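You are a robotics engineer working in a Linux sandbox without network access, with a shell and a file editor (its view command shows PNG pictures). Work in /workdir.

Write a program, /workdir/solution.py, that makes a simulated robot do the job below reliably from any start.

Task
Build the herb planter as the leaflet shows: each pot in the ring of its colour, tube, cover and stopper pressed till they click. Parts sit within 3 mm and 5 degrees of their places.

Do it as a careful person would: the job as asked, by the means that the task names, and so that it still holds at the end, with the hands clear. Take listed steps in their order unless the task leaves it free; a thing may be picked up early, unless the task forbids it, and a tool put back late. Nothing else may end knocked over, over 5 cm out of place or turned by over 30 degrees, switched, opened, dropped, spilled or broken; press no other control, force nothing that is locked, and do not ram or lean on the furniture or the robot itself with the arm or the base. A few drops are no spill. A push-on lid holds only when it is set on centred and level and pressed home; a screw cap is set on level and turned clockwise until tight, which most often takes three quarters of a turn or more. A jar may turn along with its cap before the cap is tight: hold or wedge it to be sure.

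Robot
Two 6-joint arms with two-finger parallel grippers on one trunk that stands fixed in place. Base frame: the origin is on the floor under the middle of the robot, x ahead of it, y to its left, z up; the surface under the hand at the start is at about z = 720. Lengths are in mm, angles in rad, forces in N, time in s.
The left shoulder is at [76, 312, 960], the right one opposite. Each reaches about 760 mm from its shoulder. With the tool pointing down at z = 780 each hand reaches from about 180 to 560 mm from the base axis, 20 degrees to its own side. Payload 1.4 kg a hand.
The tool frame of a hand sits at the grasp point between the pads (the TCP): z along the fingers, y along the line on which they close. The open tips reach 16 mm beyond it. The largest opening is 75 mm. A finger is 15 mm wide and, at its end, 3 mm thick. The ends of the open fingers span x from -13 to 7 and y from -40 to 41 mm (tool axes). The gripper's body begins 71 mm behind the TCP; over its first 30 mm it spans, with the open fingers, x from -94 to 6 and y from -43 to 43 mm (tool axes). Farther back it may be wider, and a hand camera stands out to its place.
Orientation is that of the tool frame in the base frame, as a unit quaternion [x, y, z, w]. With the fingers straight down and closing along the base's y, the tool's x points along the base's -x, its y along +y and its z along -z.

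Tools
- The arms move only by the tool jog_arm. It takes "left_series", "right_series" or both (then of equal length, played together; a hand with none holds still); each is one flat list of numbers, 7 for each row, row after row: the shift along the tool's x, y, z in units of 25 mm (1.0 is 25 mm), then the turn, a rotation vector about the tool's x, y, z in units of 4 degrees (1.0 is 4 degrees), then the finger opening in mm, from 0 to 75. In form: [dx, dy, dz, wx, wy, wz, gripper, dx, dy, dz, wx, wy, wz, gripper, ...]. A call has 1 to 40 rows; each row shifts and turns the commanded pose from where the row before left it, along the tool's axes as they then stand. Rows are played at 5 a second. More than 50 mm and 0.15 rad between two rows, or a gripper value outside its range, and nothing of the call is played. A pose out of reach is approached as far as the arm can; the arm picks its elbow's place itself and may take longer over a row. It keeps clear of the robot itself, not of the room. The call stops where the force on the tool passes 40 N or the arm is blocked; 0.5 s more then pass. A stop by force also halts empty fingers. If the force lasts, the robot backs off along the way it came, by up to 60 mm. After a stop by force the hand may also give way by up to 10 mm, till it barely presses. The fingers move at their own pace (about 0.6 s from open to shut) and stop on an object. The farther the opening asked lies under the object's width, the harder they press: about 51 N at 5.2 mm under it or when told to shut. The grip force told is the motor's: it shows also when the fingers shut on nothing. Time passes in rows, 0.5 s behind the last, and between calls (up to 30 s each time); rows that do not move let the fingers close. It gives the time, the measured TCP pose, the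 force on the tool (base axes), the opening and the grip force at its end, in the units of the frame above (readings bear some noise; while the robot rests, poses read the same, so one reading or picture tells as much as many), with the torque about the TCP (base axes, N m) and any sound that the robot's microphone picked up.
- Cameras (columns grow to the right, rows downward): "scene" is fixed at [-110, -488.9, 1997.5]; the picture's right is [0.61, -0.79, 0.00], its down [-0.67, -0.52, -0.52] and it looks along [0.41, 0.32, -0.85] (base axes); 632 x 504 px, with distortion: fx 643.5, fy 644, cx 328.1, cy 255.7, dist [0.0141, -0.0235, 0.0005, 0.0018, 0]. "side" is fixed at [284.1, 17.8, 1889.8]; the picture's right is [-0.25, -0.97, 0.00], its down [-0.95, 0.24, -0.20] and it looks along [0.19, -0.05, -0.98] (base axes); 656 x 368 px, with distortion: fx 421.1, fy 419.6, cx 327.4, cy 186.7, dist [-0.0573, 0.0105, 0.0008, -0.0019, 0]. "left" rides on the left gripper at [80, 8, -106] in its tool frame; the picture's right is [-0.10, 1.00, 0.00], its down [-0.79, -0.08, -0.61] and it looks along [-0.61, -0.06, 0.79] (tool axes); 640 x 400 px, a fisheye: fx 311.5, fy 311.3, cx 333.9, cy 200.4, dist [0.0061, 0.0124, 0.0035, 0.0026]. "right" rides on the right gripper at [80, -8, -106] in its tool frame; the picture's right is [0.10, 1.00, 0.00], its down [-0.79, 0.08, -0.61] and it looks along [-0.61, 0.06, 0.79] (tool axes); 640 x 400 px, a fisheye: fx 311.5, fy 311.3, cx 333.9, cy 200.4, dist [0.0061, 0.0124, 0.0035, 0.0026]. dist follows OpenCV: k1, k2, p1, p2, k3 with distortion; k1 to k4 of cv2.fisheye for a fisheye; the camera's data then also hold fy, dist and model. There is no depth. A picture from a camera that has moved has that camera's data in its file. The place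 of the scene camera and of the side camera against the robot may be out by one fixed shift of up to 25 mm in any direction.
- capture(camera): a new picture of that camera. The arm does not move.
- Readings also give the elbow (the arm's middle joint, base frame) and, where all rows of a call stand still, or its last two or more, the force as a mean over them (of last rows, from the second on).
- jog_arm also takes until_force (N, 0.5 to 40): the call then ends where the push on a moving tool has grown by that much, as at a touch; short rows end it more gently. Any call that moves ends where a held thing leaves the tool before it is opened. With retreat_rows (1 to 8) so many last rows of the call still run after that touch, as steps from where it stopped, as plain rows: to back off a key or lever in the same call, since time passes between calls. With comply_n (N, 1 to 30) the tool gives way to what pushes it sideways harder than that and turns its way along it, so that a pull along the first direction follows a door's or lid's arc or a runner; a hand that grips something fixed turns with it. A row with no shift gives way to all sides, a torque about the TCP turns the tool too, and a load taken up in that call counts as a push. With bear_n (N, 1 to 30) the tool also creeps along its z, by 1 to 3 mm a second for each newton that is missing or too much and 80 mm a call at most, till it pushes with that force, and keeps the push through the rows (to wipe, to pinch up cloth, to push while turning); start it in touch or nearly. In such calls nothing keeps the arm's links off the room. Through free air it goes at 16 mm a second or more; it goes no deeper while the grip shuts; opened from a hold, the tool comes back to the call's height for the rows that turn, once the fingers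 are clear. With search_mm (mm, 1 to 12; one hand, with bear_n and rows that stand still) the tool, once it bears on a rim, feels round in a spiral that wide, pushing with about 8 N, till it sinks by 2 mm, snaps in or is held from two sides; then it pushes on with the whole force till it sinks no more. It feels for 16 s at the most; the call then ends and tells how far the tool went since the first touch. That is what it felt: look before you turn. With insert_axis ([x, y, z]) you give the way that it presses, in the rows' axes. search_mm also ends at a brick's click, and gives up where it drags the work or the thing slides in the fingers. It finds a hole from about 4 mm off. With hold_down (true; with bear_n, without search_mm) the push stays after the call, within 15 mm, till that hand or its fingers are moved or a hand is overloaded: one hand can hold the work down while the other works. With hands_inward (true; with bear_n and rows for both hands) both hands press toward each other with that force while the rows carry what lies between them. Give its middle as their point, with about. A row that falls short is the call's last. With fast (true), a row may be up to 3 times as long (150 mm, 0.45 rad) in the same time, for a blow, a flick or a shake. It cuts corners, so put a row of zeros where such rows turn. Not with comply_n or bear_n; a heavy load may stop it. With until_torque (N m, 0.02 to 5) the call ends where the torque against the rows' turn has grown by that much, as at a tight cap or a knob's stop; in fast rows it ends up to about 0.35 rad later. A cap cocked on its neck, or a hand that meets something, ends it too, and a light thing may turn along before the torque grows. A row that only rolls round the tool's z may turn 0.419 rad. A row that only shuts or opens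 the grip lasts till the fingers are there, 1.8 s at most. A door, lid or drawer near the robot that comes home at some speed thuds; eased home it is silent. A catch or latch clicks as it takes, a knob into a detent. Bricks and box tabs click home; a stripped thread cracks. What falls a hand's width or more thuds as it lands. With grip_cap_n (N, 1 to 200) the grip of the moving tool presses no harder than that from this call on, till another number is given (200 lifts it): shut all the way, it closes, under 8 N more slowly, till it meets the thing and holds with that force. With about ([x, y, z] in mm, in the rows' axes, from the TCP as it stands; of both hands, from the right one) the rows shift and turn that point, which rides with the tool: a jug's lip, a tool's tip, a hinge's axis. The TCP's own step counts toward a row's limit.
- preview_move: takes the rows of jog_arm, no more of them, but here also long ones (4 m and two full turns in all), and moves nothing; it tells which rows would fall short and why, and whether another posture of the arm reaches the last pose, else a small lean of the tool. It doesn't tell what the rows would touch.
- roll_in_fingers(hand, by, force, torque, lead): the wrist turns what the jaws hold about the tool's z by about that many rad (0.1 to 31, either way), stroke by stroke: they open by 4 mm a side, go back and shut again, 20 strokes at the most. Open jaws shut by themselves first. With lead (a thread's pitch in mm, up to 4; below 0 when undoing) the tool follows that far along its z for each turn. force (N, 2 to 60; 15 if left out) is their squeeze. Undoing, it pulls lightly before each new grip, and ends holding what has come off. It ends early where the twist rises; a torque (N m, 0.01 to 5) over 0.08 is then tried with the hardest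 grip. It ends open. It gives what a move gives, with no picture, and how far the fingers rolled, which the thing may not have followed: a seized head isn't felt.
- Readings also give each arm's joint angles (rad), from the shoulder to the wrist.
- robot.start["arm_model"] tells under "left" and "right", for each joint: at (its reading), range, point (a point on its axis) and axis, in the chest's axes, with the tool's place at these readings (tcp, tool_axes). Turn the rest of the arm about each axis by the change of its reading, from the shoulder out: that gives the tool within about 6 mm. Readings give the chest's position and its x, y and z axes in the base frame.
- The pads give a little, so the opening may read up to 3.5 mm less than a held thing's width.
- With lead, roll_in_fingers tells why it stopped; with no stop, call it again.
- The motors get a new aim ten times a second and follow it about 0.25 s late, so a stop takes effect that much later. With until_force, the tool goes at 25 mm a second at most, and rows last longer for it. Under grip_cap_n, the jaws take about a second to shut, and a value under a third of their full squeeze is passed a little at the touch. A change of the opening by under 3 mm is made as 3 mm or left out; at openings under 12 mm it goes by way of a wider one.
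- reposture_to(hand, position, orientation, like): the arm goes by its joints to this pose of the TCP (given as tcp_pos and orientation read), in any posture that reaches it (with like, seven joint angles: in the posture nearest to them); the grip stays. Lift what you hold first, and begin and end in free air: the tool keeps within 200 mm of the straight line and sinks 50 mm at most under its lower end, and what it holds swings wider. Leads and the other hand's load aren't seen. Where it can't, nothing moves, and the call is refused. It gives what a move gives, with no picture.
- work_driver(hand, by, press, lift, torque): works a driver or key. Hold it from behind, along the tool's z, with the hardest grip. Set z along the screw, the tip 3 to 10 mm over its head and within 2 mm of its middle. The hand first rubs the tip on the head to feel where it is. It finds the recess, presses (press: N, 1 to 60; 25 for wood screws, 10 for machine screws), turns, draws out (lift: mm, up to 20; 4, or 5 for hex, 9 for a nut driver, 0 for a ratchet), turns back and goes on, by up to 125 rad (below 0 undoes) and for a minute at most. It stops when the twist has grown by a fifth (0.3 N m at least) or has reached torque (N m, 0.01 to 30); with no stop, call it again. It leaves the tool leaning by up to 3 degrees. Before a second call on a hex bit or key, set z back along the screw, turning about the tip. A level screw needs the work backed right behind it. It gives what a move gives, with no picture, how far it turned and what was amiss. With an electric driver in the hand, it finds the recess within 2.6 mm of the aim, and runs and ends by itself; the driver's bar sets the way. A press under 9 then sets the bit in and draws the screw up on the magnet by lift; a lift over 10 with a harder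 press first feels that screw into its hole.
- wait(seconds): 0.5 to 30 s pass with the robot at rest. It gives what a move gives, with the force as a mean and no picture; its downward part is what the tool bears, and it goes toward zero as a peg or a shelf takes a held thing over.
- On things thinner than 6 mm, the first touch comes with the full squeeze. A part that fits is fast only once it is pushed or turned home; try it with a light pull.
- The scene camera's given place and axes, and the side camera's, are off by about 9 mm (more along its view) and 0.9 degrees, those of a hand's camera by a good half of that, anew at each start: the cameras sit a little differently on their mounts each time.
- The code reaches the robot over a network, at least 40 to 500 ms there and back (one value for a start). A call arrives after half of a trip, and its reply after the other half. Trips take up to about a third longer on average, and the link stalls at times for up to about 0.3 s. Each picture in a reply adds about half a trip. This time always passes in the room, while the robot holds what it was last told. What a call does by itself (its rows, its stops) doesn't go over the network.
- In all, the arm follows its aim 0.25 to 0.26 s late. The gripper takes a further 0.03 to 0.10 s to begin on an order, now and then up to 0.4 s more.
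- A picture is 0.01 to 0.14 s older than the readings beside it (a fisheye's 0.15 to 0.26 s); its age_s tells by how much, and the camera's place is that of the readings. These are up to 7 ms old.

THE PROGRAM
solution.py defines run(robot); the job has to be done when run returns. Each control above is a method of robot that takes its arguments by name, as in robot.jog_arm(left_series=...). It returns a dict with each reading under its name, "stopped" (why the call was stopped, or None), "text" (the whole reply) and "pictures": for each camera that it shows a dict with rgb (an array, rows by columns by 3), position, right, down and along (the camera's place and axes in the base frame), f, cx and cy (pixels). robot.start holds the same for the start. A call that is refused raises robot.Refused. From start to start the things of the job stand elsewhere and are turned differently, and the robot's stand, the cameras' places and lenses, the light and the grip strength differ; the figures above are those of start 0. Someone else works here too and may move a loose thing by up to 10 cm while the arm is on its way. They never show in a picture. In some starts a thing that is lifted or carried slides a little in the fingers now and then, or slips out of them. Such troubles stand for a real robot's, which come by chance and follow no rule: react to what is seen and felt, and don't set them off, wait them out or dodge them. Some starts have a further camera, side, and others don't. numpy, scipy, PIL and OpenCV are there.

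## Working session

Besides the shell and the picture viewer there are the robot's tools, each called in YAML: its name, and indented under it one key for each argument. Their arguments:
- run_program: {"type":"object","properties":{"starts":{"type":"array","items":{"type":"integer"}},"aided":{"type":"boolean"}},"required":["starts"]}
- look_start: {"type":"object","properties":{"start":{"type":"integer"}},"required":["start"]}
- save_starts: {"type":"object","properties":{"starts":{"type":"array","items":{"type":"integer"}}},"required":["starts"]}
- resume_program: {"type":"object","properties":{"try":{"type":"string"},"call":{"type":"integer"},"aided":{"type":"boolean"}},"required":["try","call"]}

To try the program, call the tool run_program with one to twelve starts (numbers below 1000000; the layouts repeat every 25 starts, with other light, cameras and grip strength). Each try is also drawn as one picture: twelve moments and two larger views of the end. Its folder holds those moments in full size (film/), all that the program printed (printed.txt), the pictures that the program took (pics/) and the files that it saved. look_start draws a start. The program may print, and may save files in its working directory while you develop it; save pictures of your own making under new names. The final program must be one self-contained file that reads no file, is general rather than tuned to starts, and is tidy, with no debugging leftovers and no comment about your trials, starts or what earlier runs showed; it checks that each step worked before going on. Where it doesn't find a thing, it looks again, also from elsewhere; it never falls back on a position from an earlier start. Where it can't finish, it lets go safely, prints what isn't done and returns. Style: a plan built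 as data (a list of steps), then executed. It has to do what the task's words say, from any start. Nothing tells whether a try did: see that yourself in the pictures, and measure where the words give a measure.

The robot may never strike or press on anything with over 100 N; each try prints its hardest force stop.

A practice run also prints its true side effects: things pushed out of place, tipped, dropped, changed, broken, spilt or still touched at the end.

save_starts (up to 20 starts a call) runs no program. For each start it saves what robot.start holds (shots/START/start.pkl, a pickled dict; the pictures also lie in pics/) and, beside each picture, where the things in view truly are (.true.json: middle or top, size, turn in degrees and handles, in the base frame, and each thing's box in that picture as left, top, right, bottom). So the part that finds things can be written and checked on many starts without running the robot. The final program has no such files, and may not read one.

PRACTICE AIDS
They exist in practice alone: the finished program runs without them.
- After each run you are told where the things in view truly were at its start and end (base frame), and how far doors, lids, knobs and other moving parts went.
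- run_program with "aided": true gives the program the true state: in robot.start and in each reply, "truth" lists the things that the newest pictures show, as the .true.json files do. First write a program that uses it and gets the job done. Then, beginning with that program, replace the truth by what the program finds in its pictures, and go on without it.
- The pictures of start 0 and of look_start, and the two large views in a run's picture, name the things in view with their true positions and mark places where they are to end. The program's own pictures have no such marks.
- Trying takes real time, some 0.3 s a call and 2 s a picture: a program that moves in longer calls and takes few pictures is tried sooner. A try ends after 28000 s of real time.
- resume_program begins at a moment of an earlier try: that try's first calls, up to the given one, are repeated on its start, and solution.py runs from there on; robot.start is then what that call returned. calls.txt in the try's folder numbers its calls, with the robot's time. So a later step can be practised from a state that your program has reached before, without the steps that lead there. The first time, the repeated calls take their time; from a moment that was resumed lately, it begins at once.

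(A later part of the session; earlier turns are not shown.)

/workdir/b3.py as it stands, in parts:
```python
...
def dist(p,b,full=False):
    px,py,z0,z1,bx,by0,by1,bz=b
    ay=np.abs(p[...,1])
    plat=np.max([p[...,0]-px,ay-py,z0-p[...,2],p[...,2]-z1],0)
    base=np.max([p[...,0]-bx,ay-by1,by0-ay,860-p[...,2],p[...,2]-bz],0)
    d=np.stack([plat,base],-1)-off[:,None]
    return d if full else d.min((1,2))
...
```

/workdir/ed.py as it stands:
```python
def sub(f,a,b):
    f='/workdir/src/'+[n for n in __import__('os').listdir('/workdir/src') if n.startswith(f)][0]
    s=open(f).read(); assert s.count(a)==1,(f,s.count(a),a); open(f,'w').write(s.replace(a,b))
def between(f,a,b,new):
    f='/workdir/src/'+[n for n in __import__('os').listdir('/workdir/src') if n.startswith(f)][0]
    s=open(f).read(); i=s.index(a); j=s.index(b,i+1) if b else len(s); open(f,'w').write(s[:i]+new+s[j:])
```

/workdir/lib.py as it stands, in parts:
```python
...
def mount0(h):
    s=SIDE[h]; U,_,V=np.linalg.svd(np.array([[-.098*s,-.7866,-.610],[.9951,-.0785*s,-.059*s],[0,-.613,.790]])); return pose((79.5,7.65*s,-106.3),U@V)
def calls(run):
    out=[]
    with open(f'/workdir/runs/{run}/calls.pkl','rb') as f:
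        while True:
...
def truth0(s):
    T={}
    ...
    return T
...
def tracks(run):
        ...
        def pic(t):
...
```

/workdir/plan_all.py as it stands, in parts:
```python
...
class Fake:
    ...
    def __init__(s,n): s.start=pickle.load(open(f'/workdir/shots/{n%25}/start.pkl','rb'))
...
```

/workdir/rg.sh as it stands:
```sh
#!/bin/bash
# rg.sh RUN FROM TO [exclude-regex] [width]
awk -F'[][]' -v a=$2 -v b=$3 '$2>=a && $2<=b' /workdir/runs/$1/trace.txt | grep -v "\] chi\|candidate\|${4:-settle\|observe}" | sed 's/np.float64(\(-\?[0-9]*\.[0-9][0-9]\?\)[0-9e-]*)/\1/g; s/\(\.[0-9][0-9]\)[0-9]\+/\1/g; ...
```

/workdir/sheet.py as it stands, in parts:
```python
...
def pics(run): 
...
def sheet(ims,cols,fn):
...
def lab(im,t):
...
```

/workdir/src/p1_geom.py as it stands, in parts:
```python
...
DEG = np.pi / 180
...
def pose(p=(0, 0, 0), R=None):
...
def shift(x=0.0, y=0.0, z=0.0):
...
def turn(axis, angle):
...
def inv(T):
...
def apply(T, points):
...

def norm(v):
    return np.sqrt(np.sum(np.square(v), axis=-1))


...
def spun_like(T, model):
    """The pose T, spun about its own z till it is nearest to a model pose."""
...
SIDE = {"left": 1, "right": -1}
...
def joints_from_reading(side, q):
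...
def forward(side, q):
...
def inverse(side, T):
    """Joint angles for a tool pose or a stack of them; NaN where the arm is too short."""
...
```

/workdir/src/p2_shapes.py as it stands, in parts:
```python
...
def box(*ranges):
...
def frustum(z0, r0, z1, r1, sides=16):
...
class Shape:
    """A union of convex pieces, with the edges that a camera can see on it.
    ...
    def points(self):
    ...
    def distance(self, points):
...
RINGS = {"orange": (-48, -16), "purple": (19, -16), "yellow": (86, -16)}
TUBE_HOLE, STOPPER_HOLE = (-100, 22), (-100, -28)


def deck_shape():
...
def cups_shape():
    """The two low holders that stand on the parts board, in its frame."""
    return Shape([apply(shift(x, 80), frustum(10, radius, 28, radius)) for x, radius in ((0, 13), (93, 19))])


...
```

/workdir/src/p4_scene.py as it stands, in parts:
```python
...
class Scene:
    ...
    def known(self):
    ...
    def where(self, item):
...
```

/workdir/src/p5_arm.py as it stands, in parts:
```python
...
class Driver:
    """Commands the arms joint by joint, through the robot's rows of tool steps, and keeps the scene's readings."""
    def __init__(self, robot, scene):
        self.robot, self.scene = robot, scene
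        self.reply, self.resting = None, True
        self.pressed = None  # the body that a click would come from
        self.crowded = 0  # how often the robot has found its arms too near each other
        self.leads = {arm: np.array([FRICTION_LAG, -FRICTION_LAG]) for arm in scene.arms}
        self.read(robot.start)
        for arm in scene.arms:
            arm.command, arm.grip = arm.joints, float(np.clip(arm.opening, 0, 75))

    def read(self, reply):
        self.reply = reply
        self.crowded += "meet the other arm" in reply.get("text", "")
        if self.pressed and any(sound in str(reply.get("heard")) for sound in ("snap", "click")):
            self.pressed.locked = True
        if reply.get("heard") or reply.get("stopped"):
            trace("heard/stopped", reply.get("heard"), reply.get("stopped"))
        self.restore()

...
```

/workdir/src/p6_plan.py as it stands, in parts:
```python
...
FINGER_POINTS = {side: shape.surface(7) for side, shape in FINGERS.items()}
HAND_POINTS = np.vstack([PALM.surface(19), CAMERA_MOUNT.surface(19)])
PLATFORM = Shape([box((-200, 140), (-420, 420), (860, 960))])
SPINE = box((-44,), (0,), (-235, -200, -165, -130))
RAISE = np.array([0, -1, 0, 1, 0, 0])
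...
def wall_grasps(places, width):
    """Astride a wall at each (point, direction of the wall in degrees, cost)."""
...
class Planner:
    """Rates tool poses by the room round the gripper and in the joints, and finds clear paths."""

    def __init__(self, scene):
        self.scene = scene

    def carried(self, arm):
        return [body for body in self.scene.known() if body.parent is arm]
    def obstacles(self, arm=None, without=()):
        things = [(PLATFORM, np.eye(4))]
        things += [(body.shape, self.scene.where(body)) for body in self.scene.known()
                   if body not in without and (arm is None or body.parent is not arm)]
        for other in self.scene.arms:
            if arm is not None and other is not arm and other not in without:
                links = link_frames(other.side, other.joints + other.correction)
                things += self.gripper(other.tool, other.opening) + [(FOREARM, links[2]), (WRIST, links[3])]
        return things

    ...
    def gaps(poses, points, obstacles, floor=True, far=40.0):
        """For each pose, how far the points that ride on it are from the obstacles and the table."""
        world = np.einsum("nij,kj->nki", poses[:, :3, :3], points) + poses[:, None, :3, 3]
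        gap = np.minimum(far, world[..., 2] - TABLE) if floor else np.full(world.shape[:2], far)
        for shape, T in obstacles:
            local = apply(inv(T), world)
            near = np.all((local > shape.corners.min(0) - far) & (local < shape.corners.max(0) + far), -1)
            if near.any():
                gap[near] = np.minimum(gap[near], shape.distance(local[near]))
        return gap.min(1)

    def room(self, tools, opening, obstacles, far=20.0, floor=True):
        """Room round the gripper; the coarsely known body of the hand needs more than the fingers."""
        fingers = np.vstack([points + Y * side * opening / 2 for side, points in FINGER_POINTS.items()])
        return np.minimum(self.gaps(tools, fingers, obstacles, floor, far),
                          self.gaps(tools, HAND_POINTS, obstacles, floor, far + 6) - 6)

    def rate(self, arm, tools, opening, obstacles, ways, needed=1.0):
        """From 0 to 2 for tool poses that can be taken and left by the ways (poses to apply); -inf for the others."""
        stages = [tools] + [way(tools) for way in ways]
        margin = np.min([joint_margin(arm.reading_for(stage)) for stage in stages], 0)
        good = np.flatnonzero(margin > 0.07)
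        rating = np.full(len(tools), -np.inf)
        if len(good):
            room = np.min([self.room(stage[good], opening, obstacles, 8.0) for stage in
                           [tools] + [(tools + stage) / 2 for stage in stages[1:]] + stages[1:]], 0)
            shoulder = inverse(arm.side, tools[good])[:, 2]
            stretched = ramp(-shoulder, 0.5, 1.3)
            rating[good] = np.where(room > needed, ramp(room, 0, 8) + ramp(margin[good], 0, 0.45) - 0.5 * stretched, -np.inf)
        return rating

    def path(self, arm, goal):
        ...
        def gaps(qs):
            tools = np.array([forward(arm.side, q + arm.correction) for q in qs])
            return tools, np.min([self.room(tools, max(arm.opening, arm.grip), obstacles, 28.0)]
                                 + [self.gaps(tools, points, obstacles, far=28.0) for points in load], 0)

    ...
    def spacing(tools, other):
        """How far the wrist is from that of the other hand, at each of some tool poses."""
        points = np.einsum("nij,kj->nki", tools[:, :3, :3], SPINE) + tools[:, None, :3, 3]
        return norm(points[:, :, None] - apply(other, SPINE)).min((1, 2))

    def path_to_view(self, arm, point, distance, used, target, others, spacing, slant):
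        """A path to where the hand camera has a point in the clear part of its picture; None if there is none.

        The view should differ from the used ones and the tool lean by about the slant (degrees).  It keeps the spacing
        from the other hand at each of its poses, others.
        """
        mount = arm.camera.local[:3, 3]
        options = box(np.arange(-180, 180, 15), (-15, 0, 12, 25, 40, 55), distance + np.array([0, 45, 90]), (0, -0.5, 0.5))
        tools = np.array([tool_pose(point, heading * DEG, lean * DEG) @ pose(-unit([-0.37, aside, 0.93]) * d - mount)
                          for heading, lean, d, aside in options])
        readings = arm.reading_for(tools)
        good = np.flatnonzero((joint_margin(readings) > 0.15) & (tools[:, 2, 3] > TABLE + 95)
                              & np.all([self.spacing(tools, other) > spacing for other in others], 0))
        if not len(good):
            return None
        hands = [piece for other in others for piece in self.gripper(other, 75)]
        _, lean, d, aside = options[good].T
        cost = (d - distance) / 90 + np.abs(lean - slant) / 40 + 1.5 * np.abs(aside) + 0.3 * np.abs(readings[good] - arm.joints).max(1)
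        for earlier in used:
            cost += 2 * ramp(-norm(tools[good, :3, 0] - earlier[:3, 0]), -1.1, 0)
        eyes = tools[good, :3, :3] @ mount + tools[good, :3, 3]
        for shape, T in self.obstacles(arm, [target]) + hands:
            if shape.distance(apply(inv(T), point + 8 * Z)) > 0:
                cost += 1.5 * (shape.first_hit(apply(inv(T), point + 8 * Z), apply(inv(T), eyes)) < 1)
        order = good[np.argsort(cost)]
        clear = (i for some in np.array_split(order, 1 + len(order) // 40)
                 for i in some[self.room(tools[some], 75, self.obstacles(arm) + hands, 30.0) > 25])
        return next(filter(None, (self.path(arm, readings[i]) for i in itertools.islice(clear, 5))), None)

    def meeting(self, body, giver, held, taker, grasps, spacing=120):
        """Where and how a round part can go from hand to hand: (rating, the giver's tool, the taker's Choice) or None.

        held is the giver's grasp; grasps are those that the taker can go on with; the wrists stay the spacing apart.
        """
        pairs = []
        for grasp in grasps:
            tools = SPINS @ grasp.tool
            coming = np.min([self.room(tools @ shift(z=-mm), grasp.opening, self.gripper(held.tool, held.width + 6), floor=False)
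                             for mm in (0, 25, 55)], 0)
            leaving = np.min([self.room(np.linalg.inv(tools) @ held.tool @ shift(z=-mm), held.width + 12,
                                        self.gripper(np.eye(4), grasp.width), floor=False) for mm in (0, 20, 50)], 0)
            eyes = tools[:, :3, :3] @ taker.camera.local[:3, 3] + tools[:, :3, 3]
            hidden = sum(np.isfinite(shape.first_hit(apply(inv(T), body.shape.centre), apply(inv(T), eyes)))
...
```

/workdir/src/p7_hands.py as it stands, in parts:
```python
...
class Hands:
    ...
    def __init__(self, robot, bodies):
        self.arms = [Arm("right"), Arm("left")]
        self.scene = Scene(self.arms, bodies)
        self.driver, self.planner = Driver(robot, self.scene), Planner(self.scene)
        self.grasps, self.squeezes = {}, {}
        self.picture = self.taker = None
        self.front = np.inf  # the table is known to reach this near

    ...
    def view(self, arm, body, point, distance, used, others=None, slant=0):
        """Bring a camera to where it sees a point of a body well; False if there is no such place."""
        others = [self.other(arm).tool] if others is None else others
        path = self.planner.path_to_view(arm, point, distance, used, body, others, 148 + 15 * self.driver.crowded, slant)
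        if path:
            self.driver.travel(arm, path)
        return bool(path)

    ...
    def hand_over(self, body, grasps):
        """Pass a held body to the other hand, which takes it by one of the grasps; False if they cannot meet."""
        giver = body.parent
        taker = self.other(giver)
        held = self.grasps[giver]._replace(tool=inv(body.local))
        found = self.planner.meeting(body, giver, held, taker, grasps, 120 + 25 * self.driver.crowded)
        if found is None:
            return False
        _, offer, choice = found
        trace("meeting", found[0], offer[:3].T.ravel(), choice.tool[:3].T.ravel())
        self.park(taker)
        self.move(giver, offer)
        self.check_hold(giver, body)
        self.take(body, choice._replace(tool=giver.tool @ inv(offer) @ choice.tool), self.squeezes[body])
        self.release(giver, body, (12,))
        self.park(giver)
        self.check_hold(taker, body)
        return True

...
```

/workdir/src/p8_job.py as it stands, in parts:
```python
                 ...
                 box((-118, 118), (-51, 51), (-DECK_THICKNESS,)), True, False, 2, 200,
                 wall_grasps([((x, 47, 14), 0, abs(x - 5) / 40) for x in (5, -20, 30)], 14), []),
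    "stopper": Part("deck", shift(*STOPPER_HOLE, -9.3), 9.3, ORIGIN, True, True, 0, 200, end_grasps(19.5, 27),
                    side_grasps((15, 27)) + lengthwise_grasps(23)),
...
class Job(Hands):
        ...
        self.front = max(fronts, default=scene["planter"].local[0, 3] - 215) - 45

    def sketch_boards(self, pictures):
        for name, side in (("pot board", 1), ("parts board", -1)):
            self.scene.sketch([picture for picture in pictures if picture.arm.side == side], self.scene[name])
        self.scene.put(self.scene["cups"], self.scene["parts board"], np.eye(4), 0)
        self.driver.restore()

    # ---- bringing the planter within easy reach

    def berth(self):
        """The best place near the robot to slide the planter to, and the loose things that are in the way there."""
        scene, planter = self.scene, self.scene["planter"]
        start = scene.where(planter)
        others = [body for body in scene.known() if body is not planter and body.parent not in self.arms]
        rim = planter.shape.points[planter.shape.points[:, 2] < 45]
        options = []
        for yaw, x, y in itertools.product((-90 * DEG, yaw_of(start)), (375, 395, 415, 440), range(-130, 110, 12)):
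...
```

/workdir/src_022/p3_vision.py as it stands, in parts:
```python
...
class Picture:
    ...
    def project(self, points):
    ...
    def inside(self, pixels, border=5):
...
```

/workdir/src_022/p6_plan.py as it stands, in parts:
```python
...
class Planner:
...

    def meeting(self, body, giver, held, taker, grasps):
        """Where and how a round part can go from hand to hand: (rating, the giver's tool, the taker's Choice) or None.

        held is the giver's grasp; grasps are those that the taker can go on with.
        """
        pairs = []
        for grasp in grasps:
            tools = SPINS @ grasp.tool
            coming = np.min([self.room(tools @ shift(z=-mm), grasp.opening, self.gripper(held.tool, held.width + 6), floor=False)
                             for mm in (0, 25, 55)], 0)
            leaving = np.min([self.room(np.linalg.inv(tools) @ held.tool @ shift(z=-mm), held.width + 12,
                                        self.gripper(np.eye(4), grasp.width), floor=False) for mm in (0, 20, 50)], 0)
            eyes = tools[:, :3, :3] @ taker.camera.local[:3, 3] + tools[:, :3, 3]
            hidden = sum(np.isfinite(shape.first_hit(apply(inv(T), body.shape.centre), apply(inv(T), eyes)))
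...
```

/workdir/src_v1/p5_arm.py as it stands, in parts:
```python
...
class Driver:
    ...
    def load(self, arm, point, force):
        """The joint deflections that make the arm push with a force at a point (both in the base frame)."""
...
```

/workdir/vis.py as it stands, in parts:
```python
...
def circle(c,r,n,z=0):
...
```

```bash
cd /workdir; export OMP_NUM_THREADS=1; sed -i 's/z0-p\[...,2\],p/740-p[...,2],p/' b3.py; python b3.py
```

```text
[162. 429. 770. 858. 100. 261. 351. 998.]
[-27.85 -23.77 -17.4  -11.27   2.89  10.92  15.63  22.16  27.86] [-47.45 -44.2  -29.09 -20.74 -20.69 -19.9  -19.52 -19.22 -18.13 -16.22]
-1 [ 284. -477.  765.] 28 [ -44.   33. -200.] 0 [ 196. -304.  838.] [-0.14  0.89  1.29 -2.82 -0.76  1.91]
-1 [ 172. -164.  901.] 27 [-11.  20.  11.] 0 [ 189. -169.  883.] [ 0.22 -0.38  1.02 -0.52  0.43 -1.77]
1 [164. 262. 940.] 26 [  9.  43. -50.] 1 [132. 261. 999.] [-0.06 -0.39  0.75 -0.13  0.07  1.37]
-1 [ 210. -372.  892.] 25 [-11.  20.  11.] 0 [ 188. -368.  882.] [-0.08 -0.46  0.98 -0.5  -0.11  1.88]
1 [ 176. -163.  946.] 25 [-60. -43. -72.] 1 [ 122. -230. 1003.] [-1.59  0.89 -0.69 -0.26  1.02  0.87]
1 [280. 524. 756.] 23 [ -21.  -23. -200.] 0 [191. 377. 863.] [ 0.44  0.85  1.28 -2.89  0.43 -1.92]
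-1 [ 181. -286.  942.] 22 [ 64.  24. -92.] 1 [ 128. -344. 1026.] [ 0.35 -0.62  0.82 -0.32  0.03  0.87]
1 [171. 307. 891.] 22 [ 5. 20. 16.] 0 [148. 304. 880.] [ 0.49 -0.23  0.9  -0.41 -0.08  0.86]
1 [207. 279. 844.] 20 [-16. -31. -25.] 0 [182. 264. 875.] [-0.23 -0.15  0.96 -0.68 -0.17 -1.28]
-1 [ 206. -234.  841.] 20 [ -1. -24.   8.] 0 [ 182. -239.  842.] [ 0.06  0.1   0.84 -0.58  0.08 -1.45]
1 [206. 425. 854.] 19 [ -1. -24.   8.] 0 [181. 424. 857.] [ 0.35  0.18  0.7  -0.43  0.16 -1.91]
1 [220. 303. 934.] 19 [-94. -43. -60.] 1 [121. 236. 936.] [-0.84 -0.44  0.98 -0.37  0.53 -1.3 ]
1 [206.  37. 843.] 19 [ -1. -24.   8.] 0 [181.  39. 844.] [-0.82  0.26  0.58 -0.93 -0.65 -0.93]
1 [209. 224. 864.] 18 [-18. -24. -14.] 0 [181. 211. 875.] [-0.79 -0.23  0.95 -0.71  0.09 -1.01]
1 [204. 329. 781.] 18 [ -1. -24.   8.] 0 [180. 323. 785.] [-0.2   0.6   0.7  -0.66  0.11 -1.1 ]
-1 [ 204. -358.  870.] 18 [  7. -24.  -5.] 0 [ 180. -360.  876.] [-0.76  0.05  0.78 -0.56  0.22 -0.49]
1 [200. -22. 803.] 18 [  6. -20.   8.] 0 [180. -29. 810.] [-0.88  0.78  0.08 -0.7  -0.67 -0.14]
-1 [ 206. -458.  794.] 18 [  3. -26. -14.] 0 [ 180. -446.  800.] [-1.47  0.87  0.52 -0.64  0.76 -0.47]
1 [211.  92. 864.] 18 [-37. -25. -20.] 0 [176.  59. 875.] [-1.19  0.1   0.67 -0.86  0.25 -0.54]
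-1 [ 205. -183.  780.] 18 [ 5. 20. 16.] 0 [ 180. -189.  778.] [ 0.53  0.55  0.59 -0.64  0.4   1.22]
1 [198. 243. 835.] 17 [  6. -20.   8.] 0 [179. 232. 836.] [-0.11  0.05  0.89 -0.73 -0.42 -0.73]
1 [168. 247. 880.] 17 [  6. -20.   8.] 0 [146. 247. 874.] [-0.35 -0.45  0.99 -0.52 -0.29 -1.02]
-1 [205. -64. 844.] 17 [  8. -32. -35.] 0 [175. -86. 874.] [ 0.78  0.02  0.86 -1.04  0.13 -1.65]
1 [209. 444. 840.] 16 [-20.  30. -23.] 0 [176. 445. 867.] [ 0.88  0.03  0.81 -0.77  0.11  1.24]
1 [204.  59. 801.] 16 [ 5. 20. 16.] 0 [179.  64. 794.] [-0.54  0.61  0.59 -0.88 -0.64  1.28]
-1 [211. -82. 841.] 16 [-28.  33. -30.] 0 [179. -57. 873.] [ 1.02  0.26  0.54 -0.79  0.05  0.6 ]
-1 [ 203. -369.  834.] 16 [  9. -43. -50.] 0 [ 183. -413.  880.] [-0.63  0.5   0.55 -0.47  0.13 -0.16]
1 [212. -14. 838.] 16 [ -8. -34. -32.] 0 [178. -25. 869.] [-1.18  0.57  0.1  -0.66  0.03 -0.34]
1 [201. 249. 877.] 16 [ 6. 24.  3.] 0 [178. 250. 865.] [ 0.16 -0.8   1.21 -0.72 -0.2   1.13]
1 [364. 102. 748.] 16 [ -77.    0. -200.] 0 [184. 136. 859.] [-0.75  0.79  1.15 -2.77  0.12 -1.86]
[[-1.79 47.97]]
[[-18.35  89.97]]
```

```bash
cd /workdir; export OMP_NUM_THREADS=1; cat > b4.py <<'E'
from lib import *
from scipy.optimize import least_squares
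FB,S,FO,SO,x=pickle.load(open('body2.pkl','rb'))
def body(p,b):
    px,py,z0,z1,br,bz=b
    ay=np.abs(p[...,1])
    plat=np.max([p[...,0]-px,ay-py,z0-p[...,2],p[...,2]-z1,(p[...,0]-px+p[...,2]-z1)/2**.5+6,(p[...,0]-px+ay-py)/2**.5+6],0)
    base=np.max([np.hypot(p[...,0]-60,ay-300)-br,850-p[...,2],p[...,2]-bz],0)
    return np.stack([plat,base],-1)
sph0=np.array([[85,0,-120,16],[-44,0,-174,30],[-12,0,1,29],[-80,45,-60,18],[-20,25,-45,40]],float)
def sph(x):
    s=x[6:].reshape(-1,4).copy(); s[:3,1]=0
    return np.vstack([s,s[3:]*[1,-1,1,1]])
def dist(F,x,full=False):
    s=sph(x); p=np.einsum('nij,kj->nki',F[:,0,:3,:3],s[:,:3])+F[:,None,0,:3,3]
    d=body(p,x[:6])-s[:,3,None]
    return d if full else d.min((1,2))
x0=np.r_[160,427,760,857,65,990,sph0.ravel()]
w=np.r_[1,.03,.2,.03,.03,.03,np.full(20,.03)]
def res(x): return np.r_[dist(FB,x),np.minimum(dist(FO,x),0),(x-x0)*w]
for sc in (15,6,4):
    r=least_squares(res,x0 if sc==15 else r.x,loss='soft_l1',f_scale=sc)
x=r.x; print(x[:6].round()); print(sph(x).round())
e=dist(FB,x); print(np.percentile(e,[0,2,10,50,90,95,98,100]),np.sort(dist(FO,x))[:10])
d=dist(FB,x,True).reshape(len(FB),-1).argmin(1)
for i in np.argsort(-e)[:12]: print(S[i],FB[i,0,:3,3].round(),round(e[i]),divmod(int(d[i]),2),inverse(S[i],FB[i,0]))
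for side,rd in ((-1,[-0.878,-0.054,0,2.592,0.541,1.433,0.621]),(1,[1.223,0.813,0,1.365,0.808,2.508,1.349])):
    T=forward(side,joints_from_reading(side,rd)); print(dist(np.array([[T]]),x))
E
python b4.py
```

```text
[ 166.  432.  791.  862.   63. 1007.]
[[  84.    0. -120.   15.]
 [ -41.    0. -178.   31.]
 [ -11.    0.   -5.   33.]
 [ -83.   53.  -60.   12.]
 [ -19.   28.  -48.   39.]
 [ -83.  -53.  -60.   12.]
 [ -19.  -28.  -48.   39.]]
[-22.6  -14.83  -6.66  -0.04   6.86   9.59  13.54  36.01] [-13.46  -9.8   -7.42  -7.39  -7.21  -4.78  -3.94  -2.51  -2.37  -2.21]
-1 [ 284. -477.  765.] 36 (1, 0) [-0.14  0.89  1.29 -2.82 -0.76  1.91]
1 [280. 524. 756.] 30 (1, 0) [ 0.44  0.85  1.28 -2.89  0.43 -1.92]
1 [184. 270. 927.] 28 (4, 1) [ 0.35 -0.3   0.83 -0.37 -0.41  0.12]
1 [364. 102. 748.] 27 (1, 0) [-0.75  0.79  1.15 -2.77  0.12 -1.86]
-1 [353. 110. 732.] 23 (1, 0) [ 1.14  0.95  0.42 -2.25 -0.37  1.07]
1 [ 176. -163.  946.] 16 (5, 1) [-1.59  0.89 -0.69 -0.26  1.02  0.87]
-1 [ 243. -177.  930.] 14 (0, 1) [ 0.92 -0.59  0.98 -0.97 -0.52 -0.29]
-1 [ 200. -386.  876.] 13 (2, 0) [-0.6  -0.56  1.06 -0.61  0.29  1.9 ]
1 [204.  59. 801.] 13 (2, 0) [-0.54  0.61  0.59 -0.88 -0.64  1.28]
1 [219. 245. 953.] 12 (4, 1) [-0.21 -1.27  1.13 -0.6   0.14  1.54]
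-1 [ 205. -317.  848.] 11 (2, 0) [ 0.21 -0.19  1.   -0.66 -0.53 -1.38]
-1 [ 206. -234.  841.] 11 (2, 0) [ 0.06  0.1   0.84 -0.58  0.08 -1.45]
[-26.06]
[-1.52]
```

```bash
cd /workdir; export OMP_NUM_THREADS=1; cp -r src src_025; python - <<'E'
from ed import *
sub('p6','''PLATFORM = Shape([box((-200, 140), (-420, 420), (860, 960))])
''','''PLATFORM = Shape([box((-200, 164), (-430, 430), (790, 860))]
                 + [apply(shift(60, 300 * side), frustum(850, 64, 1007, 64, 12)) for side in SIDE.values()])
# Spheres (x, y, z, radius) in the tool's frame that the robot keeps off its platform.
BUMPERS = np.array([(84, 0, -120, 15), (-42, 0, -178, 32), (-42, 0, -215, 32), (-11, 0, -5, 33), (-83, 53, -60, 12),
                    (-83, -53, -60, 12), (-19, 28, -48, 39), (-19, -28, -48, 39)], float)
''')
sub('p6','''    def __init__(self, scene):
        self.scene = scene

''','''    def __init__(self, scene, balks):
        self.scene, self.balks = scene, balks

''')
sub('p6','''        things = [(PLATFORM, np.eye(4))]
        things += [(body.shape, self.scene.where(body)) for body in self.scene.known()
                   if body not in without and (arm is None or body.parent is not arm)]
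''','''        things = [(body.shape, self.scene.where(body)) for body in self.scene.known()
                  if body not in without and (arm is None or body.parent is not arm)]
''')
between('p6','    def room(self','    def rate(','''    def room(self, tools, opening, obstacles, far=20.0, floor=True):
        """Room round the gripper; the coarsely known body of the hand needs more than the fingers."""
        fingers = np.vstack([points + Y * side * opening / 2 for side, points in FINGER_POINTS.items()])
        room = np.minimum(self.gaps(tools, fingers, obstacles, floor, far), self.gaps(tools, HAND_POINTS, obstacles, floor, far + 6) - 6)
        if floor:
            off_platform = (PLATFORM.distance(carry(tools, BUMPERS[:, :3])) - BUMPERS[:, 3]).min(1)
            room = np.minimum(room, off_platform - 10 * (1 + self.balks["the robot's body"]))
        return room

''')
sub('p6','''world = np.einsum("nij,kj->nki", poses[:, :3, :3], points) + poses[:, None, :3, 3]''','world = carry(poses, points)')
sub('p6','''        points = np.einsum("nij,kj->nki", tools[:, :3, :3], SPINE) + tools[:, None, :3, 3]
        return norm(points[:, :, None] - apply(other, SPINE)).min((1, 2))''','''        return norm(carry(tools, SPINE)[:, :, None] - apply(other, SPINE)).min((1, 2))''')
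sub('p6','[self.gaps(tools, points, obstacles, far=28.0) for points in load]','[self.gaps(tools, points, obstacles + [(PLATFORM, np.eye(4))], far=28.0) for points in load]')
sub('p1','''def norm(v):''','''def carry(poses, points):
    """Points that ride on each of a stack of poses."""
    return np.einsum("nij,kj->nki", poses[:, :3, :3], points) + poses[:, None, :3, 3]


def norm(v):''')
sub('p5','''        self.crowded = 0  # how often the robot has found its arms too near each other
''','''        self.balks = {"the other arm": 0, "the robot's body": 0}  # how often the robot has found an arm too near these
''')
sub('p5','''        self.crowded += "meet the other arm" in reply.get("text", "")
''','''        for what in self.balks:
            self.balks[what] += "meet " + what in reply.get("text", "")
''')
sub('p7','''        self.driver, self.planner = Driver(robot, self.scene), Planner(self.scene)
''','''        self.driver = Driver(robot, self.scene)
        self.planner = Planner(self.scene, self.driver.balks)
''')
sub('p7','used, body, others, 148 + 15 * self.driver.crowded, slant)','used, body, others, slant)')
sub('p7','taker, grasps, 120 + 25 * self.driver.crowded)','taker, grasps)')
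sub('p6','used, target, others, spacing, slant):','used, target, others, slant):')
sub('p6','''        The view should differ from the used ones and the tool lean by about the slant (degrees).  It keeps the spacing
        from the other hand at each of its poses, others.
        """
        mount = arm.camera.local[:3, 3]''','''        The view should differ from the used ones and the tool lean by about the slant (degrees).  It keeps away from
        the other hand at each of its poses, others.
        """
        mount, spacing = arm.camera.local[:3, 3], 148 + 15 * self.balks["the other arm"]''')
sub('p6','taker, grasps, spacing=120):','taker, grasps):')
sub('p6','''those that the taker can go on with; the wrists stay the spacing apart.
        """
        pairs = []''','''those that the taker can go on with.
        """
        pairs, spacing = [], 120 + 25 * self.balks["the other arm"]''')
sub('p8','''abs(x - 5) / 40) for x in (5, -20, 30)], 14), []),''','''abs(x - 5) / 40) for x in (5, -20, 30)], 14)
                 + wall_grasps([((-14.5, -16, -6.5), 90, 2)], 24), []),''')
E
grep -n "crowded" src/*; cat plan_all.py
```

```text
# offline check of the planning on layouts, from the true places (lying parts get a random direction); seed>0 also displaces things
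from lib import *
import sys,time
class Fake:
    Refused=Exception
    def __init__(s,n): s.start=pickle.load(open(f'/workdir/shots/{n%25}/start.pkl','rb'))
def setup(n,seed=0):
    rng=np.random.default_rng(seed*100+n); job=Job(Fake(n)); sc=job.scene; T=truth0(n)
    T.setdefault('herb pot board',dict(centre=[470,260,725],yaw=-90,tilt=0,foot_top_z=[720,730]))
    for arm in job.arms: arm.joints=arm.reading_for(station(arm,*HOME)); arm.grip=arm.opening=75
    for name in ['pot board','parts board','cups','planter','deck','float','tube','cover','orange pot','purple pot','yellow pot','stopper']:
        b=sc[name]
        if name=='cups': sc.put(b,sc['parts board'],np.eye(4),0); continue
        t=T[TRUE[name]]; best=(-99,None)
        for k in range(60):
            c=np.array(t['centre']); z0=t['foot_top_z'][0]
            if seed and name not in('float','deck','planter') and not b.fixed: c=c+rng.uniform(0,70)*rot(Z*rng.uniform(0,7))@X
            if b.round and 60<t['tilt']<120:
                a=(t['yaw']-90)*DEG if name=='tube' and t['tilt']==88 and not seed else rng.uniform(0,6.28)
                R=turn(Z,a)@b.shape.rests[-1][0]
            else: R=turn(Z,t['yaw']*DEG)@b.shape.rests[0][0]
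            m=apply(R,b.shape.centre); W=pose((c[0]-m[0],c[1]-m[1],TABLE if b.floor else sc.ground(c[None])[0][0]))@R
            g=job.planner.gaps(W[None],b.shape.points,[(o.shape,sc.where(o)) for o in sc.known() if 'board' not in o.name],False)[0]
            if g>best[0]: best=(g,W)
            if g>(5 if seed else -1) or not b.round or name=='float': break
        sc.put(b,None,best[1],0)
    job.front=max(apply(b.local,b.shape.corners)[:,0].min() for b in sc.known() if 'board' in b.name)-45
    return job
def moved(job):
    sc=job.scene; pl=sc['planter']; notes=[]
    for _ in range(5):
        start=pl.local; goal,bl=job.berth(); bl=[b for b in bl if b.name!='deck']
        if not bl: break
        b=bl[0]; st=sc.where(b); ok=False; picks=job.picks(b)[:12]
        for where in itertools.islice(job.free_spots(b,st,apply(st,b.shape.centre),[(pl.shape,T) for T in between(start,goal,16)]),60):
            if any(job.place_choices(c.arm,b,where,45,[c.grasp]) for c in picks): b.local=where; ok=True; break
        notes.append('aside %s %s'%(b.name,ok or 'NONE'))
        if not ok: break
    pl.local=goal; notes.append('%d,%d'%tuple(goal[:2,3]))
    return notes
if __name__=='__main__':
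  seed=int(sys.argv[1])
  for n in map(int,sys.argv[2:]):
    job=setup(n,seed); sc=job.scene; t0=time.time(); out=moved(job)
    for step in PLAN[2:10]:
        name=step.arguments[0]; b=sc[name]
        lying=[o for o in sc.known() if o.round and not o.parent and abs(o.local[2,2])<.5]
        c=job.best_pick(b); how=''
        if c is None: c=job.best_pick(b,lying); how='!'
        if c is None: c=job.any_pick(b,lying); how='PUT'
        if c is None or how or c.rating<-1:
            m=apply(b.local,b.shape.centre)
            out.append('%s:%s@%d,%d'%(name[:4],'NONE' if c is None else '%s%s%.1f'%(c.arm.name[0],how,c.rating),*m[:2]))
        sc.put(b,sc[PARTS[name].host],PARTS[name].seat,0)
        if name=='deck': b.top=798
    print(n,*out,'%ds'%(time.time()-t0),flush=True)
```

```bash
cd /workdir; export OMP_NUM_THREADS=1; cat > b5.py <<'E'
from lib import *
import sys
S=[]
for run in ['025_start2','025_start3','025_start8','025_start11','025_start13','025_start23']:
    C=calls(run); T=truth0(int(run.split('start')[1])); yaw=T['planter parts board']['yaw']*DEG; k=0
    for t in tracks(run):
        if t['name']=='float' and t['parent'] is None and t['q'] and t['q']>.75 and t['n']>44 and norm(t['T'][:3,3])<330 and k<3:
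            r=next(C[i][2] for i in range(t['n'],0,-1) if 'time_s' in C[i][2]); h=t['arm']
            cam=forward(SIDE[h],joints_from_reading(SIDE[h],r[h+'_joint angles']))@mount0(h)
            W=spun_like(t['T'],inv(cam)@turn(Z,yaw))@shift(z=-10)
            v,u=np.mgrid[0:260,0:400]; P=np.stack([u/2-50,90-v/2,0*u+28],-1)
            px=t.pic.project(apply(W,P)).astype(np.float32)
            if not t.pic.inside(px[130,270]): continue
            im=cv2.remap(np.clip(255*(t.pic.rgb/255)**.6,0,255).astype(np.uint8),px,None,cv2.INTER_CUBIC)
            for x in range(-40,150,20):
                for y in range(-40,90,20): cv2.circle(im,(2*(x+50),2*(90-y)),1+(x==0 and y==0),(0,255,0),-1)
            S.append(lab(im,run[-2:]+':%d'%t['n'])); k+=1
sheet(S[:16],4,'v/a.jpg')
E
python b5.py
```

```text
(no output)
```

View /workdir/v/a.jpg

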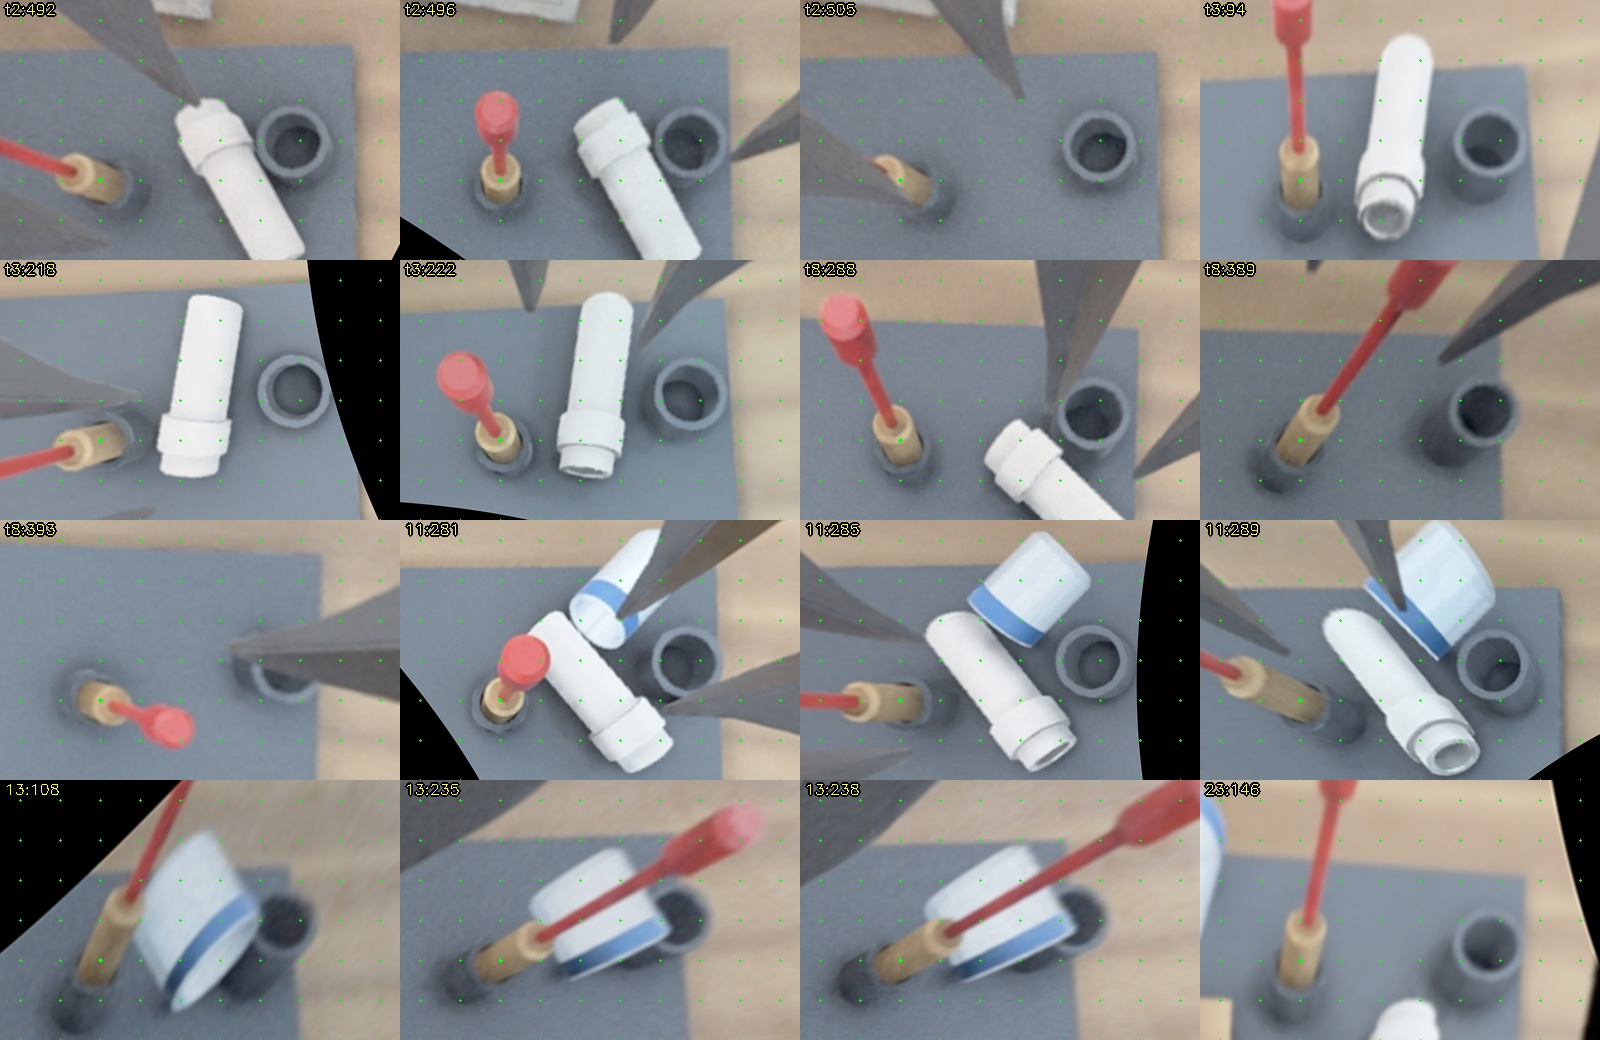

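```bash
cd /workdir; export OMP_NUM_THREADS=1; python - <<'E'
from ed import *
sub('p2','''    return Shape([apply(shift(x, 80), frustum(10, radius, 28, radius)) for x, radius in ((0, 13), (93, 19))])''',
'''    return Shape([frustum(0, 14, 10, 14) + FLOAT_HOLDER, frustum(0, 19.5, 18, 19.5) + (105, 99, 10)])''')
sub('p2','''TUBE_HOLE, STOPPER_HOLE = (-100, 22), (-100, -28)
''','''TUBE_HOLE, STOPPER_HOLE = (-100, 22), (-100, -28)
FLOAT_HOLDER = (10, 80, 10)
''')
sub('p8','''    # ---- bringing the planter within easy reach
''','''    def align_board(self):
        """While the float stands in its holder, it tells where the parts board is better than the board's own edges do."""
        board, marker = self.scene["parts board"], self.scene["float"]
        if board.placed and marker.placed and not marker.parent and marker.local[2, 2] > 0.98:
            miss = marker.local[:3, 3] - apply(board.local, FLOAT_HOLDER)
            board.local = pose(miss * [1, 1, 0] * (norm(miss) < 35)) @ board.local

    def locate(self, body):
        super().locate(body)
        self.align_board()

    # ---- bringing the planter within easy reach
''')
E
bash rg.sh 025_start10 180 460 | grep -v "peck\|further\|home\|option" | cut -c1-190 | head -50; cat pv.py
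```

```text
[184] in hand stopper 0.88 [ 2.96 -0.18 0.02 -0.01 -0.06 0. ]
[185] lookers 2
[188] in hand stopper 0.92 [ 2.96 -0.21 -0.09 -0. -0.07 0. ]
[196] in hand stopper 0.94 [ 3.63 -0.31 -0.34 -0.01 -0.09 0. ]
[209] in hand stopper 0.94 [ 3.61 -0.36 -0.45 -0.01 -0.08 -0. ]
[213] in hand stopper 0.89 [ 2.81 -0.34 0.05 -0.01 -0.04 -0. ]
[219] heard/stopped snap None
[223] in hand stopper 0.81 [ 2.87 -0.46 0.06 -0.01 -0.04 0. ]
[224] before release stopper [ 0.19 -0.29 0.6 ]
[230] released stopper [ 0.25 -0.77 0.04] T:stopper [358.0, 58.0, 800.0] y11 t0 T:deck [383.0, -42.0, 803.0] y-92 t0
[230] DONE press the stopper in
[239] fetch tube right -3.10 8 [ -0.77 0.43 -0.47 0.35 0.9 0.26 0.53 0.04 -0.85 511.1 -409.95 758.59]
[250] heard/stopped thud, thud None
[256] take miss tube [ 5.62 4.84 -0.71]
[260] take miss tube [ 5.26 -1.58 -1.84]
[266] take miss tube [ 2.88 0.02 -1.39]
[267] gripped 24.7 51.2
[270] in hand tube 0.72 [ 2.11 0.02 -2.3 0. -0.03 -0. ]
[270] meeting 3.17 [ -0. -0.26 -0.97 -1. 0. 0. 0. 0.97 -0.26 350. 70. 910. ] [ -0.86 -0.42 0.28 -0.49 0.57 -0.66 0.12 -0.71 -0.7 347.62 134.7 951.95]
[274] in hand tube 0.84 [ 4. 0.33 0.69 0. -0.06 -0. ]
[287] take miss tube [ 0.78 -1.92 -0.87]
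[288] gripped 30.4 50.3
[295] in hand tube 0.91 [-1.36 -0.99 0.9 -0.01 0. -0. ]
[299] in hand tube 0.87 [-1.49 -0.95 1.04 -0.01 0. -0. ]
[300] lookers 2
[303] in hand tube 0.84 [-1.55 -0.91 1.17 -0.01 0. -0. ]
[313] in hand tube 0.89 [-1.25 -0.87 1.1 -0.01 -0. -0. ]
[322] in hand tube 0.91 [-1.31 -0.85 1.17 -0.01 0. -0. ]
[333] in hand tube 0.90 [-1.61 -0.85 1.09 -0.01 0.01 0. ]
[340] in hand tube 0.90 [-1.88 -0.7 1.24 -0.01 0.01 -0. ]
[344] in hand tube 0.91 [-1.66 -0.72 1.2 -0.01 0.01 -0. ]
[359] heard/stopped snap None
[363] in hand tube 0 [-1.02 -0.71 1.15 -0.01 -0. -0. ]
[363] before release tube [0.83 0.34 0.17]
[368] released tube [0.07 0.02 0.21] T:tube [406.0, 58.0, 780.0] y89 t0 T:deck [383.0, -42.0, 803.0] y-91 t0
[368] DONE press the tube in
[377] fetch float right 1.57 18 [ -0.9 0.07 -0.42 0.08 1. 0. 0.42 -0.03 -0.91 527.91 -371.22 833.77]
[389] take miss float [-0.53 0.73 0.85]
[390] gripped 12.2 50.7
[393] in hand float 0.87 [-2.6 0.41 -0.29 0. 0.04 -0. ]
[397] in hand float 0.84 [-2.75 0.4 0.45 0. 0.03 -0. ]
[398] lookers 2
[401] in hand float 0.83 [-2.79 0.39 1.01 0.01 0.02 -0. ]
[414] in hand float 0.82 [-3.56 0.42 1.55 0.01 0.02 -0. ]
[415] TROUBLE stand the float in the tube the deck is not where it was 
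[430] in hand float 0.91 [-4.8 0.34 2.94 0. 0.05 0. ]
[431] lookers 2
[435] in hand float 0.88 [-5.46 0.29 3.48 0. 0.06 -0. ]
[443] in hand float 0.84 [-5.99 0.21 2.66 0. 0.04 -0. ]
[450] in hand float 0.82 [-6.82 0.16 3.14 0. 0.07 -0. ]
# pv.py RUN FROM TO [hand] : the program's pictures as a sheet
from lib import *
import sys
C=calls(sys.argv[1]); ims=[lab(np.clip(255*(r['pictures'][a['camera']]['rgb']/255)**.8,0,255).astype(np.uint8),'%d %s'%(i,a['camera'])) for i,(k,a,r) in enumerate(C) if k=='capture' and int(sys.argv[2])<=i<=int(sys.argv[3]) and a['camera'].startswith((sys.argv[4:] or [''])[0])]
ims=[ims[i] for i in np.unique(np.linspace(0,len(ims)-1,min(9,len(ims))).astype(int))]
sheet(ims,3,'v/a.jpg')
```

```bash
cd /workdir; export OMP_NUM_THREADS=1; python pv.py 025_start10 231 256
```

```text
(no output)
```

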